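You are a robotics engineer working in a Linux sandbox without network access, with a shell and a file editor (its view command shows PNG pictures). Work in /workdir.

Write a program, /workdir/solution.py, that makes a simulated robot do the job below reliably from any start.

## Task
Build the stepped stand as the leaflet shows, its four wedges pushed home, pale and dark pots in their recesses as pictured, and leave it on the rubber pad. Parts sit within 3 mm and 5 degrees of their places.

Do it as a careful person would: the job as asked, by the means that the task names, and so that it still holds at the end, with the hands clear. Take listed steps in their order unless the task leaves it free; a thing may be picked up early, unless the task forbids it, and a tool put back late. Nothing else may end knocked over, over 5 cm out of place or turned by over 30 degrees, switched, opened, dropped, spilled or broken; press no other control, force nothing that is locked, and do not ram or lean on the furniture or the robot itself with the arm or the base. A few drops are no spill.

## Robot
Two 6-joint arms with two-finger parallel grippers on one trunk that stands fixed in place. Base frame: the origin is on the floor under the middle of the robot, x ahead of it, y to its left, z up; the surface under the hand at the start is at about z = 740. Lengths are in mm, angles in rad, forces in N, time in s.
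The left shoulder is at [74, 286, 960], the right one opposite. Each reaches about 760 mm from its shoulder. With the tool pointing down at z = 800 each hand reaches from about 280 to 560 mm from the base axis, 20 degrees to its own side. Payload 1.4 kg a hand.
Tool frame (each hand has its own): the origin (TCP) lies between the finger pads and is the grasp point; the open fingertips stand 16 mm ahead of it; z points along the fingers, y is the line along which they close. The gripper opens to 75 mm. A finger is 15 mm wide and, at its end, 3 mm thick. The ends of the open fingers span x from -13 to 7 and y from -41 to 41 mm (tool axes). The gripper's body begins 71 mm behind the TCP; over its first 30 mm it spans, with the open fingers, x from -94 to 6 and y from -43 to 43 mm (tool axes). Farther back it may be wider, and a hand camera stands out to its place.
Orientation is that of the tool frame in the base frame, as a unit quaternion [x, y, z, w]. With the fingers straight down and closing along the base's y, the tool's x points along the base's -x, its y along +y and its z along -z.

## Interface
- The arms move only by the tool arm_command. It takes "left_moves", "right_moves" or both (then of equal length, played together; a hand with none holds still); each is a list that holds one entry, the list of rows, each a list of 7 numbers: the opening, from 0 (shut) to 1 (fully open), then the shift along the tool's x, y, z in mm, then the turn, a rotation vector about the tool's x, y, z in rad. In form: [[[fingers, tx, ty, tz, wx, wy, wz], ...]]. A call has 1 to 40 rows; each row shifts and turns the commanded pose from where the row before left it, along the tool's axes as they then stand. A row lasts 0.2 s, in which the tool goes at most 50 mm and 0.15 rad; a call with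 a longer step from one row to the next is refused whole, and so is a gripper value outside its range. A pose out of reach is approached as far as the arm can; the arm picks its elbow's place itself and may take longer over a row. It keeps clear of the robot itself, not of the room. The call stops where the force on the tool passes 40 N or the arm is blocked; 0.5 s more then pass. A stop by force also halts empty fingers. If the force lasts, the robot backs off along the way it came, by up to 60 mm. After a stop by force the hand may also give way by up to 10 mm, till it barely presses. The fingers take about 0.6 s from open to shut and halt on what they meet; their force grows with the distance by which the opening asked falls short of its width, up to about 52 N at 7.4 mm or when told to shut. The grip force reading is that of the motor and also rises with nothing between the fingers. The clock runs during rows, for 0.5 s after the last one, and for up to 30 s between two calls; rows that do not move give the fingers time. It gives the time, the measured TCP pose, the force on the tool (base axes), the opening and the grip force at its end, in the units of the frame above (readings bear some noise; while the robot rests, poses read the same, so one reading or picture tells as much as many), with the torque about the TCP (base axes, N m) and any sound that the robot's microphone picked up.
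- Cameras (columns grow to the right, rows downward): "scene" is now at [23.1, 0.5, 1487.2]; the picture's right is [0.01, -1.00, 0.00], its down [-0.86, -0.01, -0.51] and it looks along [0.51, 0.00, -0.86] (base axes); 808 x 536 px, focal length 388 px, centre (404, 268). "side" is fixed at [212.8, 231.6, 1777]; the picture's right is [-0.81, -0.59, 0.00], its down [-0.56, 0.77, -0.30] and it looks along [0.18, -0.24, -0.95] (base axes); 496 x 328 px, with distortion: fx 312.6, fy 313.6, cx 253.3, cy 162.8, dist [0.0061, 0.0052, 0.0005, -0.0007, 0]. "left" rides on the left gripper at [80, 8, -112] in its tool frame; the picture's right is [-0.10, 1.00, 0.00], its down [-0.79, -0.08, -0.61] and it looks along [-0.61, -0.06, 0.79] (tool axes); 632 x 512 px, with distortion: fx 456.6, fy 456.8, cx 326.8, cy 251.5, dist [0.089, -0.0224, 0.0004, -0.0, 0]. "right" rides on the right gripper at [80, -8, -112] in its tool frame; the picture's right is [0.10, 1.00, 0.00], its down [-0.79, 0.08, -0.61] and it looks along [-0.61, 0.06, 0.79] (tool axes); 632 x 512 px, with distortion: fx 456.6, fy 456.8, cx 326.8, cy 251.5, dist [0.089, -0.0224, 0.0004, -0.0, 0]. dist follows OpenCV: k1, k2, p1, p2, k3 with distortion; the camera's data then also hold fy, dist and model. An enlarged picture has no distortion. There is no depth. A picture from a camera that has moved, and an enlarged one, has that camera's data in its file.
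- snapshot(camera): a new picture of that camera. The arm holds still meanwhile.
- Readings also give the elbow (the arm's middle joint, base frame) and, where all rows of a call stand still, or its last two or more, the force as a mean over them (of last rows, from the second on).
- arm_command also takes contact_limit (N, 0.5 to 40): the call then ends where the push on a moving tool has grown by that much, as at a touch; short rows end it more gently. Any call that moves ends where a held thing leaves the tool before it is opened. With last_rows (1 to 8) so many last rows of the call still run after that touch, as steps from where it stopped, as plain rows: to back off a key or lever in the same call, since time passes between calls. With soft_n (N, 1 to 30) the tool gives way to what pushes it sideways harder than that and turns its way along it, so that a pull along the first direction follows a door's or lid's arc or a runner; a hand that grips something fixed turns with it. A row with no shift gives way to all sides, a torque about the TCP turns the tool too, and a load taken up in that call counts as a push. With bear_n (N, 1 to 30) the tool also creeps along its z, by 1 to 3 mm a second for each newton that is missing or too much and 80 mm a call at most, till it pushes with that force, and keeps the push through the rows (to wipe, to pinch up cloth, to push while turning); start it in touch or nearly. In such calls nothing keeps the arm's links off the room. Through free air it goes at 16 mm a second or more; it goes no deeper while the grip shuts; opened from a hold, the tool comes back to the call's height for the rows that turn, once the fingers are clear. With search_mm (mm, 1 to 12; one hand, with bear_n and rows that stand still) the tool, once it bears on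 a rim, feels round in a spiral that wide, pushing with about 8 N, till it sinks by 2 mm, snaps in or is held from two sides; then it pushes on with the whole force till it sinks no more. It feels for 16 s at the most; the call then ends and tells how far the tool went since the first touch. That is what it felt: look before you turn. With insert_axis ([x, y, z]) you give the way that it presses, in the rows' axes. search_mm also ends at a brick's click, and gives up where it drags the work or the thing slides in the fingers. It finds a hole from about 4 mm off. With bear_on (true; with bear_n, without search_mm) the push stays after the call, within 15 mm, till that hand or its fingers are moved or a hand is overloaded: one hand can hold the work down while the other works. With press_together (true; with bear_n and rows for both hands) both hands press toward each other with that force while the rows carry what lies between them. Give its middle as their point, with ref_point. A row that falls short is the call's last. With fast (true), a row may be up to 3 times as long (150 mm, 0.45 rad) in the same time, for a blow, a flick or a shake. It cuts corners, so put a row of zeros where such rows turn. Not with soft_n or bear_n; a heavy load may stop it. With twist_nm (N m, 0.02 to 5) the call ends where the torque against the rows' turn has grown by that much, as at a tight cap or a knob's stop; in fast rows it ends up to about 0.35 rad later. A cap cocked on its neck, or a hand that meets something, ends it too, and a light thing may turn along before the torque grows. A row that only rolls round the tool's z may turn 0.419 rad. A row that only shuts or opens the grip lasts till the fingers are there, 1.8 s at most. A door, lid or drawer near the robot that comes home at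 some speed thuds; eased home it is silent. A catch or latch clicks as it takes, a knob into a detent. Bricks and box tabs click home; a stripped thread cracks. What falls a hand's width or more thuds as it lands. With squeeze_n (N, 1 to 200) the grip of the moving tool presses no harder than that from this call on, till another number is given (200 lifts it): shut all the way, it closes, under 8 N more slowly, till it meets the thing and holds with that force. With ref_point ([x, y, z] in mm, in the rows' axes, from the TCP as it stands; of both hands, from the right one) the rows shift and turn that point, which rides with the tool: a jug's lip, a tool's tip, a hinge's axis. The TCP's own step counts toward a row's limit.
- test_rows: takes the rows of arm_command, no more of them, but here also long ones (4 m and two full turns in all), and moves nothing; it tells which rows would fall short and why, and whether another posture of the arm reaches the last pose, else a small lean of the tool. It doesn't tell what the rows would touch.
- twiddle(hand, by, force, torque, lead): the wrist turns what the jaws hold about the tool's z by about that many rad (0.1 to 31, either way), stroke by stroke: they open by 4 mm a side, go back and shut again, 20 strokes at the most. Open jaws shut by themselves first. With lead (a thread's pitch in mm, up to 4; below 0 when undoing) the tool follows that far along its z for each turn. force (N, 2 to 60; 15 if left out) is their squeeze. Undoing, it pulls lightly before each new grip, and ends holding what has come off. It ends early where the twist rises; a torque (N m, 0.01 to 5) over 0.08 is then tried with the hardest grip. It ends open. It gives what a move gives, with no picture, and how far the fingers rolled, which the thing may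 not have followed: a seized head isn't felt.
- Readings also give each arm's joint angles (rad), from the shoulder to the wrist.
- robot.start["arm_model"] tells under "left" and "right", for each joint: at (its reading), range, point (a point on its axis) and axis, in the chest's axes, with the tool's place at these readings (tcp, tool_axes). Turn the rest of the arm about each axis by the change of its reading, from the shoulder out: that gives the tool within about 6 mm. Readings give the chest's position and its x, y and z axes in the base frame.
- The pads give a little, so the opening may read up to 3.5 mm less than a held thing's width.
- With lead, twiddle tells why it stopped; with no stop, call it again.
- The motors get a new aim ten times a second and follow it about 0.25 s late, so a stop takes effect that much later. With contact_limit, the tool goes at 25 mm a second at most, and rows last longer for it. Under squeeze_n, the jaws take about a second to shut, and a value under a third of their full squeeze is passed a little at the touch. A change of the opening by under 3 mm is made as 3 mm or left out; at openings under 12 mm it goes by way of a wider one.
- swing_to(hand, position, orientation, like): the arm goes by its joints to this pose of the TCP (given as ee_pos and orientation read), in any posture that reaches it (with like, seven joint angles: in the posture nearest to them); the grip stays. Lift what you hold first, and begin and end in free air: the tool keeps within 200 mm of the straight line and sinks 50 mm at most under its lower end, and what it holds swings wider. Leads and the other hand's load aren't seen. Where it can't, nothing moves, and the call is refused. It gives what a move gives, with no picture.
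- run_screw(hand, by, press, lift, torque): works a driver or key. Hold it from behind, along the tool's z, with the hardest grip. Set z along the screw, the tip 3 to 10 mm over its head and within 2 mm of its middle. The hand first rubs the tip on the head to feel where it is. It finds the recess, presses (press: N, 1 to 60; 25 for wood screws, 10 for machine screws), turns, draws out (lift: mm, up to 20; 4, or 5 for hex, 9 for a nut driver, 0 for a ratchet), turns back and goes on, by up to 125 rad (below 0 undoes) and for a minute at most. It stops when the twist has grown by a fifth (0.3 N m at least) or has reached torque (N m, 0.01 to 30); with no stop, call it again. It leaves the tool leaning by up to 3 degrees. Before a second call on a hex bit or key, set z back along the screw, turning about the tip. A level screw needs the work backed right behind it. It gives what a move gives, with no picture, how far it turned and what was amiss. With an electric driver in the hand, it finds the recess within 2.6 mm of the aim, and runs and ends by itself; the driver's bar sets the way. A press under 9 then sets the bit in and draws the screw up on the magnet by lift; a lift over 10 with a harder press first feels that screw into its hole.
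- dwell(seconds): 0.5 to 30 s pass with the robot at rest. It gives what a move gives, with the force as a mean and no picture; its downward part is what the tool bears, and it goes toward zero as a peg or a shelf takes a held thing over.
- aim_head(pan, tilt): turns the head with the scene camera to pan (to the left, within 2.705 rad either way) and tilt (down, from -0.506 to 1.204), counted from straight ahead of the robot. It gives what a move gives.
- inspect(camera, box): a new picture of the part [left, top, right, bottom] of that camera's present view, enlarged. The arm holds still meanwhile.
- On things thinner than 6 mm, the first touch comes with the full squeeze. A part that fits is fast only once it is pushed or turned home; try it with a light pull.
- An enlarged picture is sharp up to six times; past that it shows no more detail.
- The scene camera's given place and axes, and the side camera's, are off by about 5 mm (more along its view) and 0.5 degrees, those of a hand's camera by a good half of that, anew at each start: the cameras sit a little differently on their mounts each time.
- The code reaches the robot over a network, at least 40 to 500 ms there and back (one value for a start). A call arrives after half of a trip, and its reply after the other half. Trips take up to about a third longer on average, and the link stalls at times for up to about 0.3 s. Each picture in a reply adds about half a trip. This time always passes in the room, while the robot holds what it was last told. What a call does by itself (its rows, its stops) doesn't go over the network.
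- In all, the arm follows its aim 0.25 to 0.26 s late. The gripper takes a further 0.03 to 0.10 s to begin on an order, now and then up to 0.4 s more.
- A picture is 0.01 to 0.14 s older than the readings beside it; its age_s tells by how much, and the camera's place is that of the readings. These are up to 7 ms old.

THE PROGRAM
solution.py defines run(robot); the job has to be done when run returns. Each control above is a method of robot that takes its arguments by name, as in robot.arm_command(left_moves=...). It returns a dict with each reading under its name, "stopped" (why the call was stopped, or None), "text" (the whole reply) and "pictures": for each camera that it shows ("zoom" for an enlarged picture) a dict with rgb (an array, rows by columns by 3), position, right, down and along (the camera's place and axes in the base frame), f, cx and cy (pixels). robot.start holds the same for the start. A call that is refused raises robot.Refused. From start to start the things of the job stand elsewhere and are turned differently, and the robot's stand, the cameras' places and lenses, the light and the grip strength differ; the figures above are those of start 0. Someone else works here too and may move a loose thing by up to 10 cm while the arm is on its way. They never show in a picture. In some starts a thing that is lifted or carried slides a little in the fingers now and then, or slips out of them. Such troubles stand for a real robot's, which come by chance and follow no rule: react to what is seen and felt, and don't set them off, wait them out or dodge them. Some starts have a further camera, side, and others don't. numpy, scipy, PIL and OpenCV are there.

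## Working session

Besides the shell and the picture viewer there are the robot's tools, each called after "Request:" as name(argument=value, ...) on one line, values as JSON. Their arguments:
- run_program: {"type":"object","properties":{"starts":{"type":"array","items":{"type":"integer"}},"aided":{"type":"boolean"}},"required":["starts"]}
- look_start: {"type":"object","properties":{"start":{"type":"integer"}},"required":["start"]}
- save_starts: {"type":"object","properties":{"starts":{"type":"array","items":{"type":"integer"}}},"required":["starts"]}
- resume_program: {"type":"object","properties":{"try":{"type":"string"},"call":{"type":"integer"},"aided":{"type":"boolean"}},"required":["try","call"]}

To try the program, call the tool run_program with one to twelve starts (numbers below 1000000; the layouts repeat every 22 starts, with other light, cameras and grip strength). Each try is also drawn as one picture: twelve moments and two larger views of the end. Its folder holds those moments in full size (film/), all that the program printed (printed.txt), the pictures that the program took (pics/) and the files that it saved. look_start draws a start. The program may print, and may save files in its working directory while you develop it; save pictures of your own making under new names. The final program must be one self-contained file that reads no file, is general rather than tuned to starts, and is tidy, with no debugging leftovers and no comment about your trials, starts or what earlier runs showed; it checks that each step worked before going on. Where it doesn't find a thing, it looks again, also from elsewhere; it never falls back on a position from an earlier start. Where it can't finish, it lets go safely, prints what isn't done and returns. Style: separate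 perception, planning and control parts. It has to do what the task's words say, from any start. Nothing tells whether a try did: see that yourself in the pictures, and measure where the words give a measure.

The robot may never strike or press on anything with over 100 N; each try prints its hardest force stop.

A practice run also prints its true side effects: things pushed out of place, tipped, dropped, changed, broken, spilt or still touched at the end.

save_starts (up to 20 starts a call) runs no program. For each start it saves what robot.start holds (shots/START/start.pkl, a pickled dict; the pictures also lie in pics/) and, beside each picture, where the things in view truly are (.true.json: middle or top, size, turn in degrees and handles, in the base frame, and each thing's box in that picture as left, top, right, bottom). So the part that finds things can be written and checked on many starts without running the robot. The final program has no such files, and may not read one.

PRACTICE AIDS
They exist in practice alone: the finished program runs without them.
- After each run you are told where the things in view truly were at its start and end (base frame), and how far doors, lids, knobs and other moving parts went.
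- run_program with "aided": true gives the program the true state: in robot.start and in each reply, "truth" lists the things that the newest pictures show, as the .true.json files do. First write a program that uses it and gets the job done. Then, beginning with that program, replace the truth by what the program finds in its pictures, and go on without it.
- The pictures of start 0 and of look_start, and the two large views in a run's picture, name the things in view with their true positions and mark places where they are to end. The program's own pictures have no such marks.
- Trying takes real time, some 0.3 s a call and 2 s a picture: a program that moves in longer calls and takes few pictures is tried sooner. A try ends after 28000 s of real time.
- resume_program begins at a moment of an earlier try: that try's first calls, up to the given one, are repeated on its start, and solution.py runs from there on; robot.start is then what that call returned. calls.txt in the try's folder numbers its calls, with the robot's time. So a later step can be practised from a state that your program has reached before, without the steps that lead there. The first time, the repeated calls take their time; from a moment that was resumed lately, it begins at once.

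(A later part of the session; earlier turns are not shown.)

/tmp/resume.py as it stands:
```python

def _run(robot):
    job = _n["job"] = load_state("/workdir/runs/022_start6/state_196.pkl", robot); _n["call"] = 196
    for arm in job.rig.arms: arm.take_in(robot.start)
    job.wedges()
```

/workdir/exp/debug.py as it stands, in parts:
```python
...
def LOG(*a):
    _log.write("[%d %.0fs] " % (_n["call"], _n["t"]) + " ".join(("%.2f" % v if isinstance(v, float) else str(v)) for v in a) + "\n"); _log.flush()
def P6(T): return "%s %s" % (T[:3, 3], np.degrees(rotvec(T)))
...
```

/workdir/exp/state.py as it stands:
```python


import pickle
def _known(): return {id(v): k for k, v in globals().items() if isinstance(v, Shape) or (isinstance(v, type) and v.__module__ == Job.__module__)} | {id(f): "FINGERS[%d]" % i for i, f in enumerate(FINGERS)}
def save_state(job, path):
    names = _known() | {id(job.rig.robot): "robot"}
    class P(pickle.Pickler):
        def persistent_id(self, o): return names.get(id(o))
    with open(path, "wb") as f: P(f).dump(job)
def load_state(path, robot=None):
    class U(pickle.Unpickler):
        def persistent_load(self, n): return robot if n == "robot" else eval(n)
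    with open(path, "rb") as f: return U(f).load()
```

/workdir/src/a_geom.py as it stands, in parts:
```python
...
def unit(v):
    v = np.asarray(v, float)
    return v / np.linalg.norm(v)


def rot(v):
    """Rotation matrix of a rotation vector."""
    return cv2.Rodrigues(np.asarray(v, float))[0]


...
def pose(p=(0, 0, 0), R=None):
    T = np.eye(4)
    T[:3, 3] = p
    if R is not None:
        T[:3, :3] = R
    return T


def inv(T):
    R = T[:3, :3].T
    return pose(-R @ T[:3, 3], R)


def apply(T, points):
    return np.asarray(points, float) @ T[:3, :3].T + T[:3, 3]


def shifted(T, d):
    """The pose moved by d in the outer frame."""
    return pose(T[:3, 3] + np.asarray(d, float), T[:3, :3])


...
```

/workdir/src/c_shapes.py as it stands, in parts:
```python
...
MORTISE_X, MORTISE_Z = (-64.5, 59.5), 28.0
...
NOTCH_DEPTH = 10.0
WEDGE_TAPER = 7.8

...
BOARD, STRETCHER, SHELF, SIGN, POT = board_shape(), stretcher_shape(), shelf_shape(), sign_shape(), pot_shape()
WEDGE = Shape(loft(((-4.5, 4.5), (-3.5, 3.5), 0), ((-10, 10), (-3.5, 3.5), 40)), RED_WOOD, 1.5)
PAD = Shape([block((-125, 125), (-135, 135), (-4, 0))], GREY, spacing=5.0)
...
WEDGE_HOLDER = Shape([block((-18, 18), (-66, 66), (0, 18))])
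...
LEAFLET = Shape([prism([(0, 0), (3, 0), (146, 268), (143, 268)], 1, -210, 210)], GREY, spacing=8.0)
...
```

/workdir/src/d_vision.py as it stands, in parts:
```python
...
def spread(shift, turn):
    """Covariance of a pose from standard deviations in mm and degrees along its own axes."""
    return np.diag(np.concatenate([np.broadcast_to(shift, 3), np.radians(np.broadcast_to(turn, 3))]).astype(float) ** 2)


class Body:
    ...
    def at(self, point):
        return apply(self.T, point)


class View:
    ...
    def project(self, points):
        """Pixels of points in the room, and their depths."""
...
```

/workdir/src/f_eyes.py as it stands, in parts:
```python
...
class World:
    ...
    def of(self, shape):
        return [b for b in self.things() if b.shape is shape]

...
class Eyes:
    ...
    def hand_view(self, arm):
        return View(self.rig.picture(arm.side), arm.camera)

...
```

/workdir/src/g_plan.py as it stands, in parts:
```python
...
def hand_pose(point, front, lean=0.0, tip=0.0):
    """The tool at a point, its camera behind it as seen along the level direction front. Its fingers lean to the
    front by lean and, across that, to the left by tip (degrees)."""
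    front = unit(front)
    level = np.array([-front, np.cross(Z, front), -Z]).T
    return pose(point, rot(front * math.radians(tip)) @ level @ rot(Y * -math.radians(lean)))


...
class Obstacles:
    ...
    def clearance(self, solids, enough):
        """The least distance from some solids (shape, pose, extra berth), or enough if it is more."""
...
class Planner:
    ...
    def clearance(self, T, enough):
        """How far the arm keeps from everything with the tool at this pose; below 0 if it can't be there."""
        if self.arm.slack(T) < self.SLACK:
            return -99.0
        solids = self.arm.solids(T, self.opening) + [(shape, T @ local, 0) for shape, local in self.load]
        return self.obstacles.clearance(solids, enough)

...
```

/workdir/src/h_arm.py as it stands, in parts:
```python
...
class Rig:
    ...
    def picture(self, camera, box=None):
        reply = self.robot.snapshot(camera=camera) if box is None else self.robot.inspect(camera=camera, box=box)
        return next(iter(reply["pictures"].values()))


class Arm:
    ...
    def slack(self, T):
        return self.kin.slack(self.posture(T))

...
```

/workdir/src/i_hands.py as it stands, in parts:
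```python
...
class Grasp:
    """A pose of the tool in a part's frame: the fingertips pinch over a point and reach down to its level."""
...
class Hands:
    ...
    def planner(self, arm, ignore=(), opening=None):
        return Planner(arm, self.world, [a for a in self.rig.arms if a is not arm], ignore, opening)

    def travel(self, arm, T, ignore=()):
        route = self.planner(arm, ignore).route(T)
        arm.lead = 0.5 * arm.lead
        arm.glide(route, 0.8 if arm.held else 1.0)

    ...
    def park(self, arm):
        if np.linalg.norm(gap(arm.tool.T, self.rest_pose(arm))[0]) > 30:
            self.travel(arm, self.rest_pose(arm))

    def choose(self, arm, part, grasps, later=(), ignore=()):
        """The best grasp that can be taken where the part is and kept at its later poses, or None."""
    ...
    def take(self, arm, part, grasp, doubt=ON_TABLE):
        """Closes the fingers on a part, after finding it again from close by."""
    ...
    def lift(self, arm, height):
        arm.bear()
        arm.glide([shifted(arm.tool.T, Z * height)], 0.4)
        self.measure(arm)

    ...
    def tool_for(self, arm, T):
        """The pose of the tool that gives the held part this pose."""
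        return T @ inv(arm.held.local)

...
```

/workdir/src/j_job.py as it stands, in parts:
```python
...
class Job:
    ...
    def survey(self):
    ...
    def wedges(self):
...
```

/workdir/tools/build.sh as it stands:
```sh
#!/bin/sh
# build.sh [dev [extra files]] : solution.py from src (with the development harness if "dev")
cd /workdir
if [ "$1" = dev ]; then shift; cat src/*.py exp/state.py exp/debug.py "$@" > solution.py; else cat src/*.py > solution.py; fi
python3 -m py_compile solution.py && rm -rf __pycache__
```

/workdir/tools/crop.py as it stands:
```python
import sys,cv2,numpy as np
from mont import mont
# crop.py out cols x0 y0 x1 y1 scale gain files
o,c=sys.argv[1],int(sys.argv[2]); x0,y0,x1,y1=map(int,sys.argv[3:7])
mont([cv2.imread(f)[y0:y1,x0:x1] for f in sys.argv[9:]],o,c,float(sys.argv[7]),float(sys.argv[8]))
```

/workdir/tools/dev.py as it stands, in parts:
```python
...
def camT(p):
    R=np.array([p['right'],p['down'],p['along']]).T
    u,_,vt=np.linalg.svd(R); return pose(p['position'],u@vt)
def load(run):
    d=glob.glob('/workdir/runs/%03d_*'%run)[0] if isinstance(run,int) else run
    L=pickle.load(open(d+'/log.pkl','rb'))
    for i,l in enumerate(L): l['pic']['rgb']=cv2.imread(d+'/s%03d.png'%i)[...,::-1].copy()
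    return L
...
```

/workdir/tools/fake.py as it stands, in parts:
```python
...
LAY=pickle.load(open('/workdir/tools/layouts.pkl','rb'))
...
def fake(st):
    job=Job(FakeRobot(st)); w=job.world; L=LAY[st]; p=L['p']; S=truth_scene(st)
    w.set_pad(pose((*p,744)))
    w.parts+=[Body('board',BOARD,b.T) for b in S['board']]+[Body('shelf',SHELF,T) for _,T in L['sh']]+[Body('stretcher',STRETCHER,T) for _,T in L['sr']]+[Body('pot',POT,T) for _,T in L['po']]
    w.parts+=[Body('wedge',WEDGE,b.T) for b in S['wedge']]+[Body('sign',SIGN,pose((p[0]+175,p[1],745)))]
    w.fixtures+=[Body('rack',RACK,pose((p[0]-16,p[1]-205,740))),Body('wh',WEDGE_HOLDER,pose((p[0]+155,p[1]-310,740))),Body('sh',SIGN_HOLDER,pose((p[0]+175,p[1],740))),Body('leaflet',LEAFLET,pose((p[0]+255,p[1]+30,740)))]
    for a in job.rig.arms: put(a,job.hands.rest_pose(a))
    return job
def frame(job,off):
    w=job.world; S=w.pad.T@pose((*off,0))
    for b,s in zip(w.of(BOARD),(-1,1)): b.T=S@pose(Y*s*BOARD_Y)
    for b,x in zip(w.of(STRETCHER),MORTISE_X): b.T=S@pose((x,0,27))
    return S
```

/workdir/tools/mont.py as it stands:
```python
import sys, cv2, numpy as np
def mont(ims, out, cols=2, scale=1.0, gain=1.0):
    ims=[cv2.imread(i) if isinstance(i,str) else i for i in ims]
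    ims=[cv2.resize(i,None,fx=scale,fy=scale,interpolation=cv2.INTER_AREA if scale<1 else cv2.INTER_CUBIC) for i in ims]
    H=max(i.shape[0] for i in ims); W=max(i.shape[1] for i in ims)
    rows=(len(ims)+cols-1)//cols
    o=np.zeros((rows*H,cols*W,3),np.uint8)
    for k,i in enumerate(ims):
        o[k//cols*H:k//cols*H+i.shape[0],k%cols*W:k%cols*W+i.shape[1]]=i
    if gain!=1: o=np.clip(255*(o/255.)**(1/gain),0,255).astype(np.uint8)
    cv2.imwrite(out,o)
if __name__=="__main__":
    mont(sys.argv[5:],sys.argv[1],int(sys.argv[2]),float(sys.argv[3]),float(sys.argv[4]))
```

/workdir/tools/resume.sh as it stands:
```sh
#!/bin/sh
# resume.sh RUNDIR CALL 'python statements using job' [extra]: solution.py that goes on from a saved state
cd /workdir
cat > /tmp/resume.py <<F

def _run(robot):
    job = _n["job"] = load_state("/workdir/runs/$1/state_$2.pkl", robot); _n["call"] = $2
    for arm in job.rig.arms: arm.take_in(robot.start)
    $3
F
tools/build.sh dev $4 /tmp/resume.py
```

```bash
cd /workdir && ls runs/023_start6/pics | grep png | tr '\n' ' '; grep -nE "fit" runs/023_start6/log.txt | sed -n 1,40p | cut -c1-150
```

```text
232_zoom.png 233_zoom.png 234_zoom.png 235_zoom.png 237_right.png 239_right.png 247_right.png 249_right.png 251_right.png 265_right.png 268_right.png 270_right.png 273_right.png 277_right.png 280_right.png 282_right.png 287_right.png 289_right.png 297_right.png 300_left.png 303_left.png 312_left.png 314_left.png 318_left.png 338_left.png 341_right.png 343_right.png 352_right.png 354_right.png 362_right.png 365_left.png 370_left.png 3:[198 0s]   fit 1 0.0s 0/0.00 130/0.83 | wedge holder 130/0.83 d[-0.3 -0.8  0. ] [-0.  -0.   0.1]
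4:[199 0s]   fit 2 0.1s 332/0.85 | wedge 83/0.87 d[-0.4 -0.2 -0. ] [-0.8 -0.  -0.2]; wedge 83/0.88 d[-0.5 -0.  -0. ] [-0.6  0.  -0.3]; wedge 84/0.81 d
14:[201 310s]   fit 3 0.3s 600/0.77 | hand 0/0.00 d[1.1 1.3 1.2] [-0.1  0.2  0.1]; wedge 48/0.89 d[ 0.   0.8 -0. ] [ 1.4 -0.2  0.5]
16:[203 312s]   fit 4 0.2s 596/0.74 | hand 0/0.00 d[ 0.4 -0.   0.6] [0.1 0.2 0.1]; wedge 50/0.87 d[-0.  -0.1 -0. ] [ 0.1  0.1 -0.1]
23:[210 321s]   fit 5 0.2s 598/0.73 | hand 51/0.73 d[0.1 0.4 0.5] [-0.   0.1  0.1]; wedge 51/0.73 d[-2.9 -0.4  1.2] [ 0.1  0.8 -0. ]
28:[212 329s]   fit 6 0.2s 378/0.76 | hand 50/0.66 d[ 0.  -0.8 -0.4] [ 0.1  0.1 -0. ]; wedge 50/0.66 d[ 0.7  0.1 -0.5] [ 0.1  0.2 -0.4]; stand 320/0.7
31:[214 331s]   fit 7 0.2s 387/0.71 | hand 65/0.57 d[ 0.   0.5 -0.2] [-0.1  0.  -0. ]; wedge 65/0.57 d[ 0.8  0.  -0.6] [-0.3  0.7 -0.5]; stand 312/0.7
56:[226 355s]   fit 8 0.2s 239/0.46 | hand 29/0.56 d[-0.7 -1.6 -0.2] [ 0.2 -0.1 -0.1]; wedge 29/0.56 d[ 0.1  0.  -0.1] [0.1 0.2 0. ]; stand 192/0.38 d
62:[229 359s]   fit 9 0.2s 272/0.18 | hand 32/0.40 d[ 0.7 -0.7 -0.2] [-0.1  0.   0. ]; wedge 32/0.40 d[ 0.3  0.1 -0.2] [-0.   0.5  0.2]; stand 181/0.1
66:[231 361s]   fit 10 0.2s 252/0.47 | hand 33/0.40 d[-1.5 -3.5 -1.8] [-0.2  0.4  0.2]; wedge 33/0.40 d[ 0.2  0.  -0.1] [-0.1  0.4  0.1]; stand 199/0.
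72:[234 364s]   fit 11 0.2s 253/0.62 | hand 32/0.46 d[-0.1 -1.3 -1.1] [ 0.  -0.3  0.2]; wedge 32/0.46 d[ 0.1  0.  -0.1] [0.  0.4 0.3]; stand 199/0.62 
77:[238 368s]   fit 12 0.2s 344/0.74 | hand 0/0.00 d[ 0.6 -1.5 -2.6] [ 0.  -0.2 -0.2]; wedge 38/0.80 d[0.3 0.  0.3] [ 0.2 -1.4  2.5]
91:[240 376s]   fit 13 0.2s 468/0.77 | hand 0/0.00 d[0.2 0.9 0.8] [-0.1  0.2  0.2]; wedge 47/0.90 d[ 0.5 -0.7  0. ] [-0.8 -0.4  0.5]
93:[242 378s]   fit 14 0.2s 469/0.76 | hand 0/0.00 d[-0.1  0.2 -0.1] [-0.1  0.2 -0. ]; wedge 45/0.62 d[-0.   0.3  0. ] [0.4 0.  0.3]
98:[247 384s]   fit 15 0.2s 508/0.74 | hand 54/0.67 d[-0.   0.1  0. ] [-0.   0.1  0.1]; wedge 54/0.67 d[-2.7 -0.1  1.1] [0.2 1.8 0. ]
104:[249 393s]   fit 16 0.2s 426/0.63 | hand 50/0.76 d[ 1.4 -0.   0.4] [ 0.2 -0.1 -0. ]; wedge 50/0.76 d[ 1.   0.1 -0.6] [ 0.1  0.1 -0.3]
112:[256 402s]   fit 17 0.2s 543/0.68 | hand 0/0.00 d[ 0.8 -0.6 -0.3] [-0.  -0.2 -0.1]; wedge 63/0.78 d[ 0.5 -0.3  0. ] [-0.  -0.   0.9]
123:[259 413s]   fit 18 0.2s 481/0.61 | hand 0/0.00 d[ 2.2  0.3 -1.1] [ 0.2 -0.4  0.2]; wedge 48/0.68 d[-1.   0.4 -0. ] [ 0.1 -0.2 -1.4]
126:[262 417s]   fit 19 0.2s 520/0.63 | hand 0/0.00 d[ 0.4 -0.4  0.5] [ 0.1 -0.4  0. ]; wedge 22/0.87 d[ 0.1 -0.1 -0.1] [ 0.  -0.6  0. ]
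134:[270 427s]   fit 20 0.2s 482/0.55 | hand 33/0.88 d[1.  0.2 0.7] [ 0.1 -0.2  0.1]; wedge 33/0.88 d[ 2.7 -0.   0.1] [-0.4 -1.2 -0.2]
139:[272 436s]   fit 21 0.2s 289/0.82 | hand 38/0.90 d[0.5 2.2 1.3] [ 0.1 -0.1 -0.1]; wedge 38/0.90 d[-0.8 -0.   0.1] [0.3 1.9 0. ]; stand 144/0.73 d[
144:[276 440s]   fit 22 0.2s 346/0.81 | hand 36/0.83 d[-0.3 -0.1  1.8] [ 0.3 -0.2  0.1]; wedge 36/0.83 d[-1.2  0.1 -0.3] [-0.   1.1  0. ]; stand 144/0
174:[294 477s]   fit 23 0.1s 160/0.55 | hand 0/0.00 d[ 0.2 -2.6  0.1] [-0.3 -0.  -0.1]; wedge 49/0.38 d[0.2 0.  0.4] [-1.6  1.1 -1. ]
191:[297 487s]   fit 24 0.1s 375/0.78 | hand 0/0.00 d[-0.3  0.7  0.1] [-0.1  0.2  0.2]; wedge 45/0.85 d[ 0.2 -0.3  0. ] [-0.3  0.1  0.3]
193:[299 489s]   fit 25 0.1s 401/0.78 | hand 0/0.00 d[ 0.3 -0.3  0.1] [-0.1  0.1  0. ]; wedge 45/0.86 d[0.1 0.4 0. ] [ 0.8 -0.1  0.2]
201:[307 499s]   fit 26 0.1s 402/0.79 | hand 49/0.80 d[-0.4  0.5  0.4] [-0.1  0.2  0. ]; wedge 49/0.80 d[-3.1 -0.3  1.1] [ 0.1  1.5 -0. ]
207:[309 508s]   fit 27 0.2s 434/0.55 | hand 52/0.68 d[ 1.  -0.1  0.5] [ 0.4 -0.2 -0.1]; wedge 52/0.68 d[ 0.6  0.1 -0.2] [ 0.  -0.2 -0.3]
215:[316 517s]   fit 28 0.2s 529/0.57 | hand 0/0.00 d[0.8 0.5 0.1] [ 0.2 -0.2  0. ]; wedge 65/0.72 d[1.7 0.  0. ] [-0.1  0.   1.8]
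226:[319 529s]   fit 29 0.2s 473/0.56 | hand 0/0.00 d[ 1.3  0.6 -1.8] [-0.5  0.2 -0.1]; wedge 45/0.59 d[-0.8  0.  -0. ] [-0.1 -0.4 -0.6]
231:[324 535s]   fit 30 0.2s 392/0.65 | hand 0/0.00 d[ 1.4  0.1 -0.1] [-0.2 -0.6 -0.1]; wedge 7/0.93 d[-0.  -0.1  0. ] [-0.1  0.  -0.1]
```

```bash
cd /workdir/runs/023_start6 && python3 ../../tools/crop.py /tmp/m.png 3 200 120 440 340 1.8 1.5 pics/251_right.png pics/268_right.png pics/270_right.png pics/273_right.png pics/280_right.png pics/282_right.png; ls pics/*.png | wc -l; sed -n 1,3p calls.txt; grep -n snapshot calls.txt | tail -32 | head -14
```

```text
32
1 4.8 s arm_command
2 7.5 s arm_command
3 8.7 s aim_head
167:167 257.8 s snapshot
170:170 261.4 s snapshot
172:172 262.4 s snapshot
177:177 267.3 s snapshot
201:201 310.0 s snapshot
203:203 312.2 s snapshot
210:210 320.8 s snapshot
212:212 329.0 s snapshot
214:214 330.9 s snapshot
226:226 355.5 s snapshot
229:229 358.8 s snapshot
231:231 360.7 s snapshot
234:234 364.1 s snapshot
238:238 368.4 s snapshot
```

View /tmp/m.png

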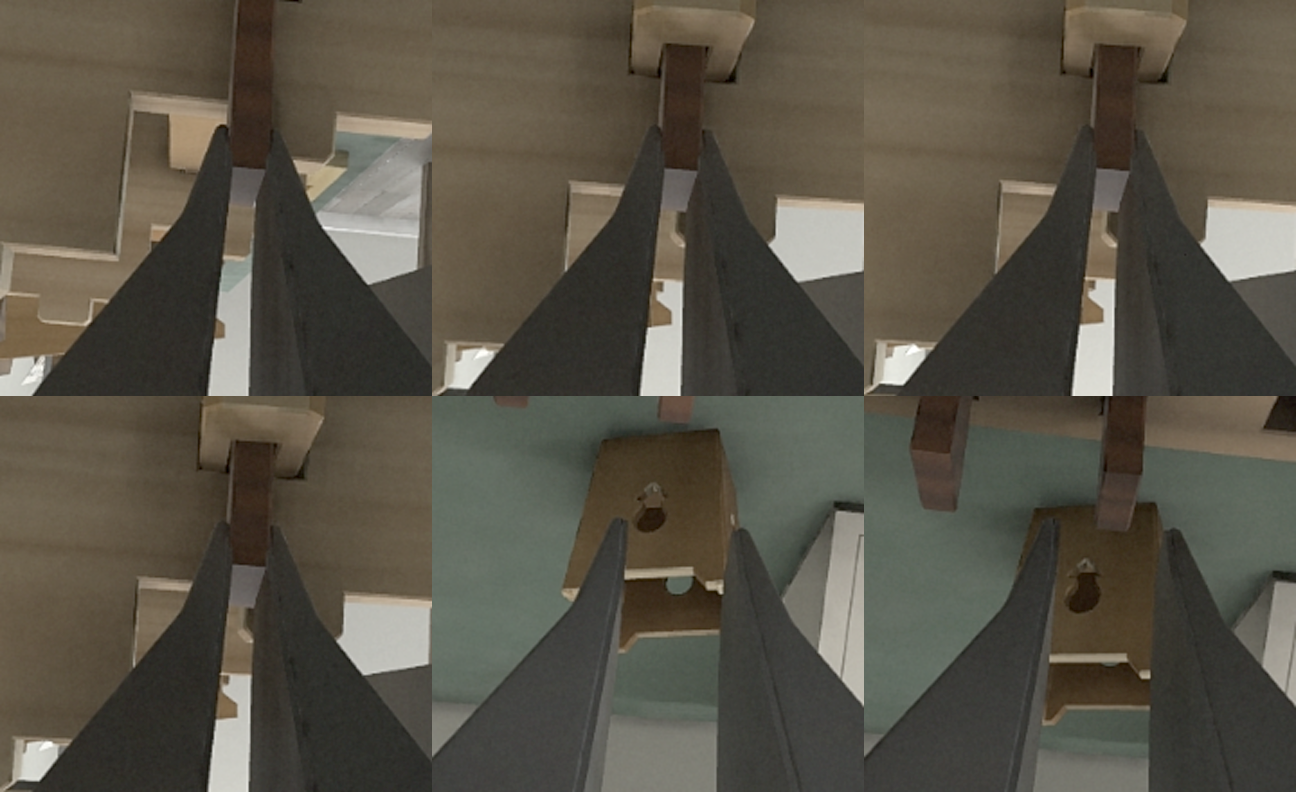

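```bash
cd /workdir && cat > /tmp/ex.py <<'E'

def _run(robot):
    job = Job(robot); job.survey()
    L = job.world.of(LEAFLET)[0]; arm = job.left
    LOG(P6(L.T))
    up = unit((143, 0, 268)); n = np.array([-up[2], 0, up[0]])
    for k, (u, v) in enumerate(((150, 128), (48, 128), (-150, 215), (95, 48), (-100, 48))):
        p = L.at(up * v + Y * u)
        arm = job.left if p[1] > -60 else job.right
        T = hand_pose((0, 0, 0), X, 30)
        C = T @ arm.camera.local
        d = unit(C[:3, 2] - 0.25 * C[:3, 1])
        T = shifted(T, p - d * 270 - C[:3, 3])
        try: job.hands.travel(arm, T)
        except Trouble as e: LOG(e); continue
        v = job.eyes.hand_view(arm); c = v.project(p)[0]
        cv2.imwrite("full%d.png" % k, v.rgb[..., ::-1])
        pic = job.rig.picture(arm.side, [int(x) for x in (c[0] - 84, c[1] - 68, c[0] + 84, c[1] + 68)])
        cv2.imwrite("leaf%d.png" % k, pic["rgb"][..., ::-1])
        job.hands.park(arm)
E
tools/build.sh dev /tmp/ex.py
```

```text
(no output)
```

Request:
run_program(starts=[6], aided=true)

```text
start 6: the program ran to its end; ended at 69 s after 36 calls; force stops 0; side effects: none; picture: runs/024_start6/film.png
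truly, at the start (base frame, mm): rubber pad top [365.0, 0.0, 744.0], turned -90.0 degrees; stepped side board middle [349.0, -179.0, 847.0], turned 0.0 degrees; stepped side board middle [349.0, -231.0, 847.0], turned 0.0 degrees; tenoned stretcher middle [522.0, 248.0, 746.0], turned -87.0 degrees; tenoned stretcher middle [577.0, 299.0, 746.0], turned -91.0 degrees; wedge middle [520.0, -259.0, 765.0], turned 0.0 degrees; wedge middle [520.0, -293.0, 765.0], turned 0.0 degrees; wedge middle [520.0, -327.0, 765.0], turned 0.0 degrees; wedge middle [520.0, -361.0, 765.0], turned 0.0 degrees; step shelf middle [246.0, 261.0, 745.0], turned -91.0 degrees; pale little pot middle [549.0, -188.0, 768.0], turned -72.0 degrees; dark little pot middle [262.0, -300.0, 768.0], turned 67.0 degrees; step shelf middle [353.0, 260.0, 745.0], turned -91.0 degrees; dark little pot middle [613.0, -289.0, 768.0], turned 17.0 degrees; pale little pot middle [358.0, -325.0, 768.0], turned -67.0 degrees; step shelf middle [442.0, 291.0, 745.0], turned -96.0 degrees
truly, at the end (base frame, mm): rubber pad top [365.0, 0.0, 744.0], turned -90.0 degrees; stepped side board middle [349.0, -179.0, 847.0], turned 0.0 degrees; stepped side board middle [349.0, -231.0, 847.0], turned 0.0 degrees; tenoned stretcher middle [522.0, 248.0, 746.0], turned -87.0 degrees; tenoned stretcher middle [577.0, 299.0, 746.0], turned -91.0 degrees; wedge middle [520.0, -259.0, 765.0], turned 0.0 degrees; wedge middle [520.0, -293.0, 765.0], turned 0.0 degrees; wedge middle [520.0, -327.0, 765.0], turned 0.0 degrees; wedge middle [520.0, -361.0, 765.0], turned 0.0 degrees; step shelf middle [246.0, 261.0, 745.0], turned -91.0 degrees; pale little pot middle [549.0, -188.0, 768.0], turned -72.0 degrees; dark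 little pot middle [262.0, -300.0, 768.0], turned 67.0 degrees; step shelf middle [353.0, 260.0, 745.0], turned -91.0 degrees; dark little pot middle [613.0, -289.0, 768.0], turned 17.0 degrees; pale little pot middle [358.0, -325.0, 768.0], turned -67.0 degrees; step shelf middle [442.0, 291.0, 745.0], turned -96.0 degrees
```

```bash
cd /workdir/runs/024_start6 && ls leaf*; python3 ../../tools/mont.py /tmp/m.png 2 1.0 1.1 leaf[0-3].png
```

```text
leaf3.png
leaf4.png
```

View /tmp/m.png

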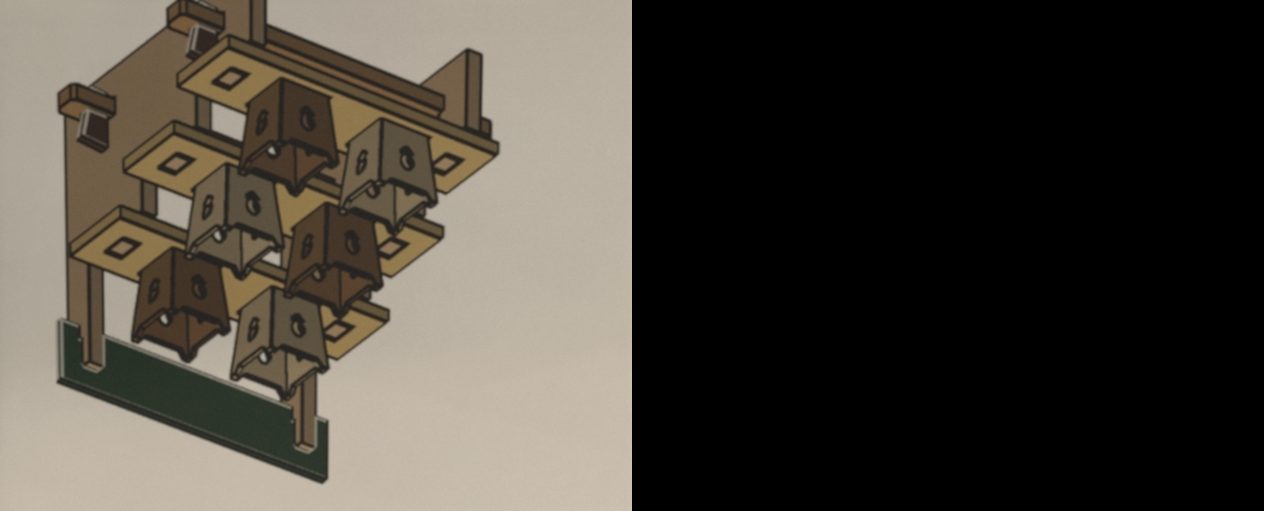

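```bash
cd /workdir/runs/024_start6 && grep -iE "reach|way" log.txt | head -5; python3 - <<'E'
import cv2,sys
sys.path.insert(0,'../../tools')
from mont import mont
a=cv2.imread('leaf3.png')[::-1,::-1].copy(); cv2.imwrite('/tmp/l3.png',a)
b=cv2.imread('leaf4.png')[::-1,::-1].copy()
mont([cv2.resize(a[330:512,380:600],None,fx=3.5,fy=3.5,interpolation=cv2.INTER_CUBIC), cv2.resize(b,None,fx=1.0,fy=1.0)],'/tmp/m.png',2,1,1.5)
E
```

```text
[28 31s] a place is out of reach
[28 31s] a place is out of reach
[28 31s] a place is out of reach
```

View /tmp/m.png

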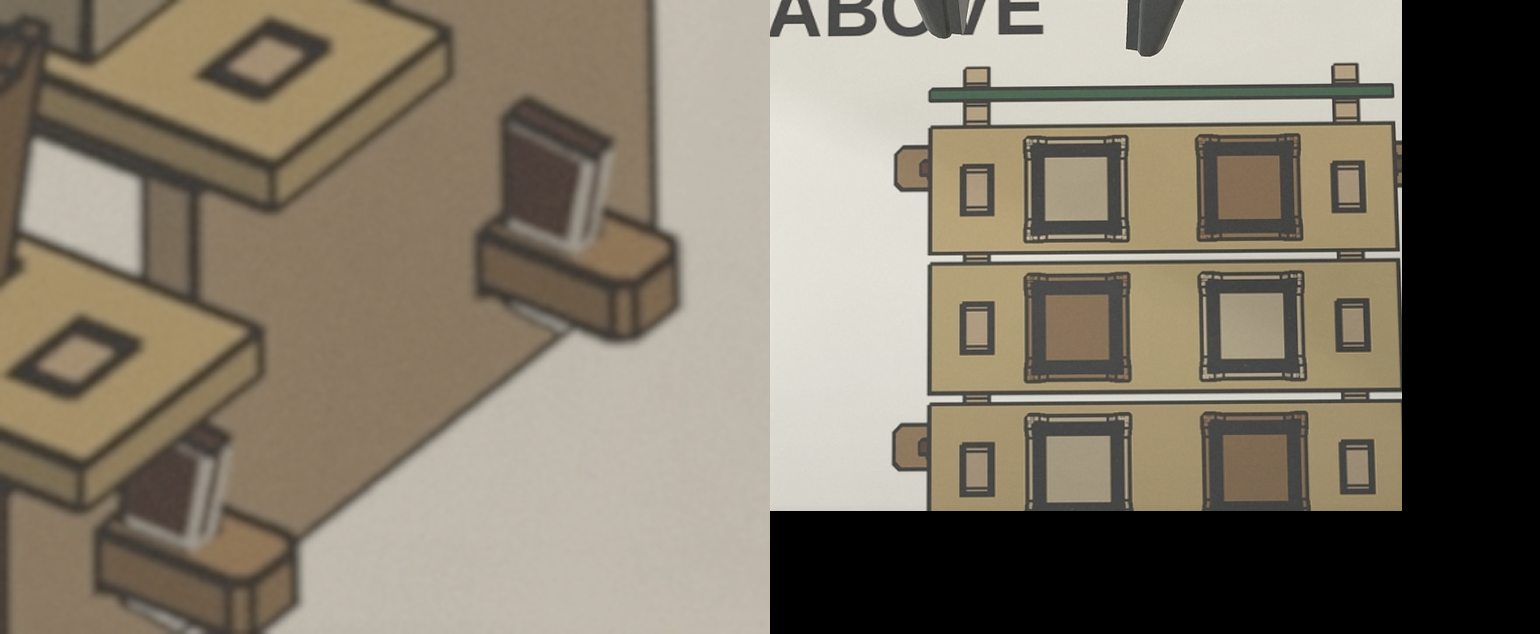

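```bash
cd /workdir && cat > /tmp/ex.py <<'E'

def side_look(job):
    job.wedge = lambda *a: None
    job.wedges()
    hands, R, L = job.hands, job.right, job.left
    part = job.loose[0]
    hands.take(R, part, hands.choose(R, part, [Grasp((-1, 0, 33), X, 7, 30, spare=12)], [], job.world.of(WEDGE_HOLDER)), spread((1, 1, 0.1), 1.5))
    hands.lift(R, 25)
    hands.travel(R, hands.tool_for(R, pose((430, -40, 1000))))
    p = part.at((0, 0, 20))
    for k, lean in enumerate((45, 30)):
        T = hand_pose((0, 0, 0), -Y, lean)
        C = T @ L.camera.local
        d = unit(C[:3, 2] - 0.2 * C[:3, 1])
        T = shifted(T, p - d * 260 - C[:3, 3])
        try: hands.travel(L, T)
        except Trouble as e: LOG(e); continue
        v = job.eyes.hand_view(L); c = v.project(p)[0]
        pic = job.rig.picture("left", [int(x) for x in (c[0] - 70, c[1] - 57, c[0] + 70, c[1] + 57)])
        cv2.imwrite("side%d.png" % k, pic["rgb"][..., ::-1])
        pickle.dump((pic, part.T, L.camera.T), open("side%d.pkl" % k, "wb"))
    del job.wedge
E
tools/resume.sh 022_start6 196 'side_look(job)' /tmp/ex.py
```

```text
(no output)
```

Request:
resume_program(try="022_start6", call=196, aided=true)

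```text
start 6: the program crashed; ended at 304 s after 0 calls; force stops 0; side effects: none; picture: runs/025_start6/film.png
truly, at the start (base frame, mm): rubber pad top [365.0, 0.0, 744.0], turned -90.0 degrees; stepped side board middle [349.0, -179.0, 847.0], turned 0.0 degrees; stepped side board middle [349.0, -231.0, 847.0], turned 0.0 degrees; tenoned stretcher middle [522.0, 248.0, 746.0], turned -87.0 degrees; tenoned stretcher middle [577.0, 299.0, 746.0], turned -91.0 degrees; wedge middle [520.0, -259.0, 765.0], turned 0.0 degrees; wedge middle [520.0, -293.0, 765.0], turned 0.0 degrees; wedge middle [520.0, -327.0, 765.0], turned 0.0 degrees; wedge middle [520.0, -361.0, 765.0], turned 0.0 degrees; step shelf middle [246.0, 261.0, 745.0], turned -91.0 degrees; pale little pot middle [549.0, -188.0, 768.0], turned -72.0 degrees; dark little pot middle [262.0, -300.0, 768.0], turned 67.0 degrees; step shelf middle [353.0, 260.0, 745.0], turned -91.0 degrees; dark little pot middle [613.0, -289.0, 768.0], turned 17.0 degrees; pale little pot middle [358.0, -325.0, 768.0], turned -67.0 degrees; step shelf middle [442.0, 291.0, 745.0], turned -96.0 degrees
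truly, at the end (base frame, mm): rubber pad top [365.0, 0.0, 744.0], turned -90.0 degrees; stepped side board middle [357.0, -101.0, 846.0], turned 0.0 degrees; stepped side board middle [356.0, 71.0, 846.0], turned 0.0 degrees; tenoned stretcher middle [416.0, -15.0, 772.0], turned -90.0 degrees; tenoned stretcher middle [292.0, -15.0, 772.0], turned -90.0 degrees; wedge middle [520.0, -259.0, 765.0], turned 0.0 degrees; wedge middle [520.0, -293.0, 765.0], turned 0.0 degrees; wedge middle [520.0, -327.0, 765.0], turned 0.0 degrees; wedge middle [520.0, -361.0, 765.0], turned 0.0 degrees; step shelf middle [246.0, 261.0, 745.0], turned -91.0 degrees; pale little pot middle [549.0, -188.0, 768.0], turned -72.0 degrees; dark little pot middle [262.0, -300.0, 768.0], turned 67.0 degrees; step shelf middle [353.0, 260.0, 745.0], turned -91.0 degrees; dark little pot middle [613.0, -289.0, 768.0], turned 17.0 degrees; pale little pot middle [358.0, -325.0, 768.0], turned -67.0 degrees; step shelf middle [442.0, 291.0, 745.0], turned -96.0 degrees
AttributeError: Can't get local object 'side_look.<locals>.<lambda>'
Traceback (most recent call last):
  File "solution.py", line 1705, in run
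    save_state(_n["job"], "state_%d.pkl" % _n["call"])
    ~~~~~~~~~~^^^^^^^^^^^^^^^^^^^^^^^^^^^^^^^^^^^^^^^^
  File "solution.py", line 1618, in save_state
    with open(path, "wb") as f: P(f).dump(job)
                                ~~~~~~~~~^^^^^
AttributeError: Can't get local object 'side_look.<locals>.<lambda>'
```

```bash
cd /workdir && sed -i 's/    job.wedge = lambda \*a: None/    Job.wedge = lambda *a: None/; /del job.wedge/d' /tmp/ex.py && tools/resume.sh 022_start6 196 'side_look(job)' /tmp/ex.py
```

```text
(no output)
```

Request:
resume_program(try="022_start6", call=196, aided=true)

```text
start 6: the program ran to its end; ended at 333 s after 18 calls; force stops 0; side effects: stand wedge is still touched; picture: runs/026_start6/film.png
truly, at the start (base frame, mm): rubber pad top [365.0, 0.0, 744.0], turned -90.0 degrees; stepped side board middle [349.0, -179.0, 847.0], turned 0.0 degrees; stepped side board middle [349.0, -231.0, 847.0], turned 0.0 degrees; tenoned stretcher middle [522.0, 248.0, 746.0], turned -87.0 degrees; tenoned stretcher middle [577.0, 299.0, 746.0], turned -91.0 degrees; wedge middle [520.0, -259.0, 765.0], turned 0.0 degrees; wedge middle [520.0, -293.0, 765.0], turned 0.0 degrees; wedge middle [520.0, -327.0, 765.0], turned 0.0 degrees; wedge middle [520.0, -361.0, 765.0], turned 0.0 degrees; step shelf middle [246.0, 261.0, 745.0], turned -91.0 degrees; pale little pot middle [549.0, -188.0, 768.0], turned -72.0 degrees; dark little pot middle [262.0, -300.0, 768.0], turned 67.0 degrees; step shelf middle [353.0, 260.0, 745.0], turned -91.0 degrees; dark little pot middle [613.0, -289.0, 768.0], turned 17.0 degrees; pale little pot middle [358.0, -325.0, 768.0], turned -67.0 degrees; step shelf middle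 [442.0, 291.0, 745.0], turned -96.0 degrees
truly, at the end (base frame, mm): rubber pad top [365.0, 0.0, 744.0], turned -90.0 degrees; stepped side board middle [357.0, -101.0, 846.0], turned 0.0 degrees; stepped side board middle [356.0, 71.0, 846.0], turned 0.0 degrees; tenoned stretcher middle [416.0, -15.0, 772.0], turned -90.0 degrees; tenoned stretcher middle [292.0, -15.0, 772.0], turned -90.0 degrees; wedge middle [429.0, -48.0, 1019.0], turned 0.0 degrees; wedge middle [520.0, -293.0, 765.0], turned 0.0 degrees; wedge middle [520.0, -327.0, 765.0], turned 0.0 degrees; wedge middle [520.0, -361.0, 765.0], turned 0.0 degrees; step shelf middle [246.0, 261.0, 745.0], turned -91.0 degrees; pale little pot middle [549.0, -188.0, 768.0], turned -72.0 degrees; dark little pot middle [262.0, -300.0, 768.0], turned 67.0 degrees; step shelf middle [353.0, 260.0, 745.0], turned -91.0 degrees; dark little pot middle [613.0, -289.0, 768.0], turned 17.0 degrees; pale little pot middle [358.0, -325.0, 768.0], turned -67.0 degrees; step shelf middle [442.0, 291.0, 745.0], turned -96.0 degrees
```

```bash
cd /workdir/runs/026_start6 && ls side*; python3 ../../tools/mont.py /tmp/m.png 2 1.0 1.5 side?.png
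```

```text
side0.pkl
side0.png
```

View /tmp/m.png

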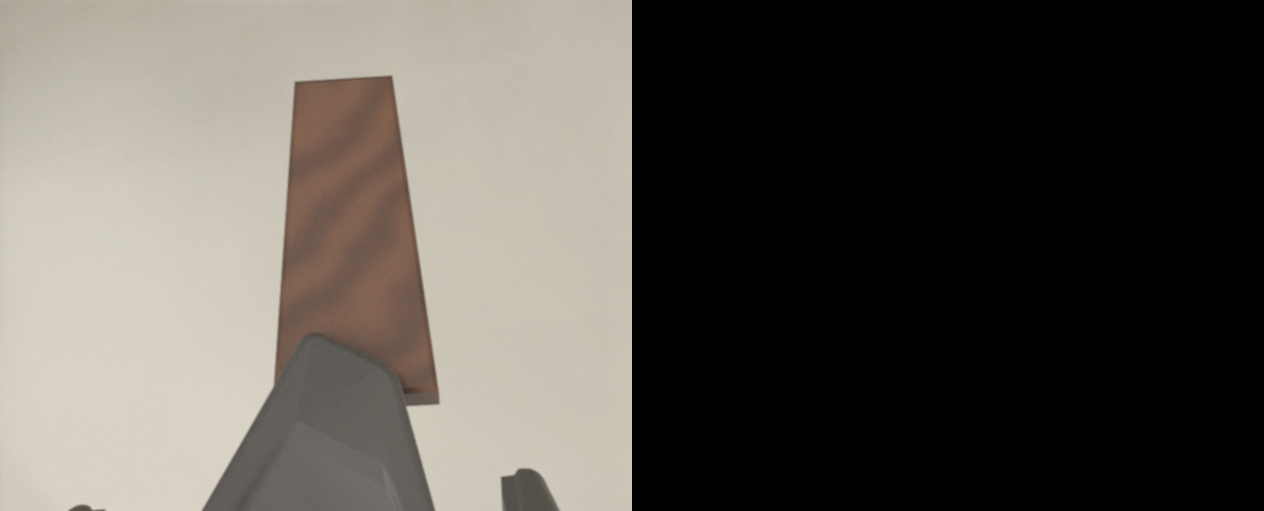

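```bash
cd /workdir/tools && python3 - <<'E'
from dev import *
pic,T,C=pickle.load(open('../runs/026_start6/side0.pkl','rb'))
print({k:v for k,v in pic.items() if k!='rgb'}); print(P6(T),P6(C))
C2=camT(pic); print(P6(C2))
for y in (3.5,):
  out=[]
  for px in ((295,82),(392.3,76),(438.3,392),(275.3,385)):
    d=C[:3,:3]@np.array([(px[0]+.5-pic['cx'])/pic['f'],(px[1]+.5-pic['cy'])/pic['f'],1]); o=apply(inv(T),C[:3,3]); d=T[:3,:3].T@d
    out.append(o+d*(y-o[1])/d[1])
  out=np.array(out); print(out)
  b=out[1]-out[0]; print(np.linalg.norm(b)); u=unit(b)
  for e in (out[3]-out[0],out[2]-out[1]): print(np.linalg.norm(e), np.degrees(np.arcsin(unit(e)@u)))
E
```

```text
{'position': array([ 449.2,  181.7, 1108. ]), 'right': array([ 0.98, -0.14,  0.12]), 'down': array([-0.14, -0.1 ,  0.99]), 'along': array([-0.12, -0.99, -0.12]), 'f': 2066.6, 'cx': 324.0, 'cy': 670.8, 'age_s': 0.027}
[429.9  -41.21 999.9 ] [-0.02 -0.29 -0.01] [ 439.8   205.01 1106.87] [97.98 -6.03  0.63]
[ 449.2  181.7 1108. ] [ 96.17 -12.    -0.  ]
[[-1.75  3.5  -1.57]
 [10.31  3.5  -1.24]
 [13.12  3.5  39.27]
 [-6.51  3.5  36.81]]
12.059741886595491
38.66496074857047 -5.538641551817094
40.61652606464637 5.4951292984355495
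```

```bash
cd /workdir && sed -i 's/^WEDGE_TAPER = 7.8/WEDGE_TAPER = 5.7/; s/WEDGE = Shape(loft(((-4.5, 4.5), (-3.5, 3.5), 0)/WEDGE = Shape(loft(((-6, 6), (-3.5, 3.5), 0)/' src/c_shapes.py && cd tools && cat scene.py && cat > w1.py <<'E'
from fake import *
def runs(v):
    v=list(v); out=[]
    for a in v:
        if out and a-out[-1][1]<=4: out[-1][1]=a
        else: out.append([a,a])
    return ' '.join('%d..%d'%tuple(o) for o in out) or '-'
for st in (6,7,0,3,5,14):
    job=fake(st); S=frame(job,(-10,-14)); w=job.world; H=job.hands
    print('layout',st,LAY[st]['p'], job.right.kin.wrist_in_tool)
    ws=w.of(WEDGE); leans=range(-48,64,4)
    G={l:Grasp((0,0,30),X,7,l,spare=12) for l in leans}
    for p in ws:
        pl=H.planner(job.right,w.of(WEDGE_HOLDER),19)
        print('  pick',runs(l for l in leans if all(pl.clearance(shifted(p.T@G[l].T,Z*u),3)>1 and job.right.slack(shifted(p.T@G[l].T,Z*u))>.06 for u in (2,45))),end=';')
    print()
    for side in (-1,1):
      arm=job.left if side>0 else job.right
      for i in (0,1):
        pl=H.planner(arm,[w.of(STRETCHER)[i]],19); res=[]
        for flip in (1,-1):
            R=rot(X*-side*math.radians(5.7))@np.array([-side*flip*Y,side*flip*X,Z]).T
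            res.append(runs(l for l in leans if all(pl.clearance(T,3)>1 and arm.slack(T)>.06 for T in [S@pose((MORTISE_X[i],side*98,33-d),R)@G[l].T for d in (-12,21)])))
        print('   side',side,i,'outer cam',res[0],'| inner cam',res[1])
E
python3 w1.py
```

```text
from dev import *
def read_pose(r, h): return pose(r[h + "_ee_pos"], Rotation.from_quat(r[h + "_orientation"]).as_matrix())
def truth_scene(start):
    th=json.load(open('/workdir/shots/%d/pics/000_scene.true.json'%(start%22)))['things']
    P=pose(th[0]['top']); S=dict(pad=[Body('pad',PAD,P)],table=[Body('table',TABLE,P)],shelf=[],stretcher=[],board=[],pot=[],wedge=[])
    flat=spread((.5,.5,0.01),(0.01,0.01,0.5))
    for t in th[1:]:
        n=t['name']; c=np.array(t['centre']); y=np.radians(t['yaw'])
        if 'shelf' in n: S['shelf'].append(Body(n,SHELF,pose((*c[:2],740),rot(Z*(y+np.pi/2))),doubt=flat))
        if 'stretcher' in n: S['stretcher'].append(Body(n,STRETCHER,pose((*c[:2],746),rot(Z*(y+np.pi/2))),doubt=flat))
        if 'board' in n: S['board'].append(Body(n,BOARD,pose((*c[:2],745),rot(Z*y)),doubt=spread((.5,.5,.05),(.3,.01,.2))))
        if 'pot' in n: S['pot'].append(Body(n,POT,pose((*c[:2],740),rot(Z*y)),doubt=flat))
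    p=P[:3,3]
    S['wedge']=[Body('wedge',WEDGE,pose((p[0]+155,p[1]+y,745)),doubt=spread((1,.5,.05),(1,1,1))) for y in (-259,-293,-327,-361)]
    S['fix']=[Body('rack',RACK,pose((p[0]-16,p[1]-205,740))),Body('wh',WEDGE_HOLDER,pose((p[0]+155,p[1]-310,740)))]
    S['room']=sum(S.values(),[])
    return S
layout 6 [365.   0.] [ -44.01   -0.03 -166.26]
  pick 0..60;  pick 0..44;  pick 0..44;  pick 0..44;
   side -1 0 outer cam 36..44 | inner cam -44..-8
   side -1 1 outer cam - | inner cam -44..0
   side 1 0 outer cam 36..60 | inner cam -48..-24
   side 1 1 outer cam 48..56 | inner cam -48..-4
layout 7 [415.   0.] [ -43.92    0.03 -166.29]
  pick 12..44;  pick 12..44;  pick 12..44;  pick 12..60;
   side -1 0 outer cam 36..40 | inner cam -36..0
   side -1 1 outer cam 48..60 | inner cam -44..0
   side 1 0 outer cam 36..56 | inner cam -48..-12
   side 1 1 outer cam 48..56 | inner cam -48..-4
layout 0 [415.   0.] [ -43.92    0.03 -166.35]
  pick 12..44;  pick 12..44;  pick 12..56;  pick 12..56;
   side -1 0 outer cam 36..40 | inner cam -32..0
   side -1 1 outer cam - | inner cam -44..0
   side 1 0 outer cam 36..56 | inner cam -48..-12
   side 1 1 outer cam 48..56 | inner cam -48..-4
layout 3 [ 315. -100.] [ -44.      0.07 -166.35]
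  pick -8..60;  pick -8..44;  pick -8..44;  pick -8..60;
   side -1 0 outer cam 36..44 | inner cam -44..8
   side -1 1 outer cam - | inner cam -44..0
   side 1 0 outer cam 36..56 | inner cam -
   side 1 1 outer cam 48..56 | inner cam -
layout 5 [365. -50.] [ -44.01    0.03 -166.31]
  pick 0..60;  pick 0..44;  pick 0..44;  pick 0..44;
   side -1 0 outer cam 36..60 | inner cam -44..8
   side -1 1 outer cam 48..60 | inner cam -44..0
   side 1 0 outer cam 36..56 | inner cam -
   side 1 1 outer cam 48..56 | inner cam -48..-24
layout 14 [ 415. -100.] [ -43.97   -0.05 -166.32]
  pick 12..44;  pick 12..44;  pick 12..44;  pick 16..44;
   side -1 0 outer cam 36..44 | inner cam -44..8
   side -1 1 outer cam 48..60 | inner cam -44..0
   side 1 0 outer cam 36..56 | inner cam -
   side 1 1 outer cam 48..56 | inner cam -
```

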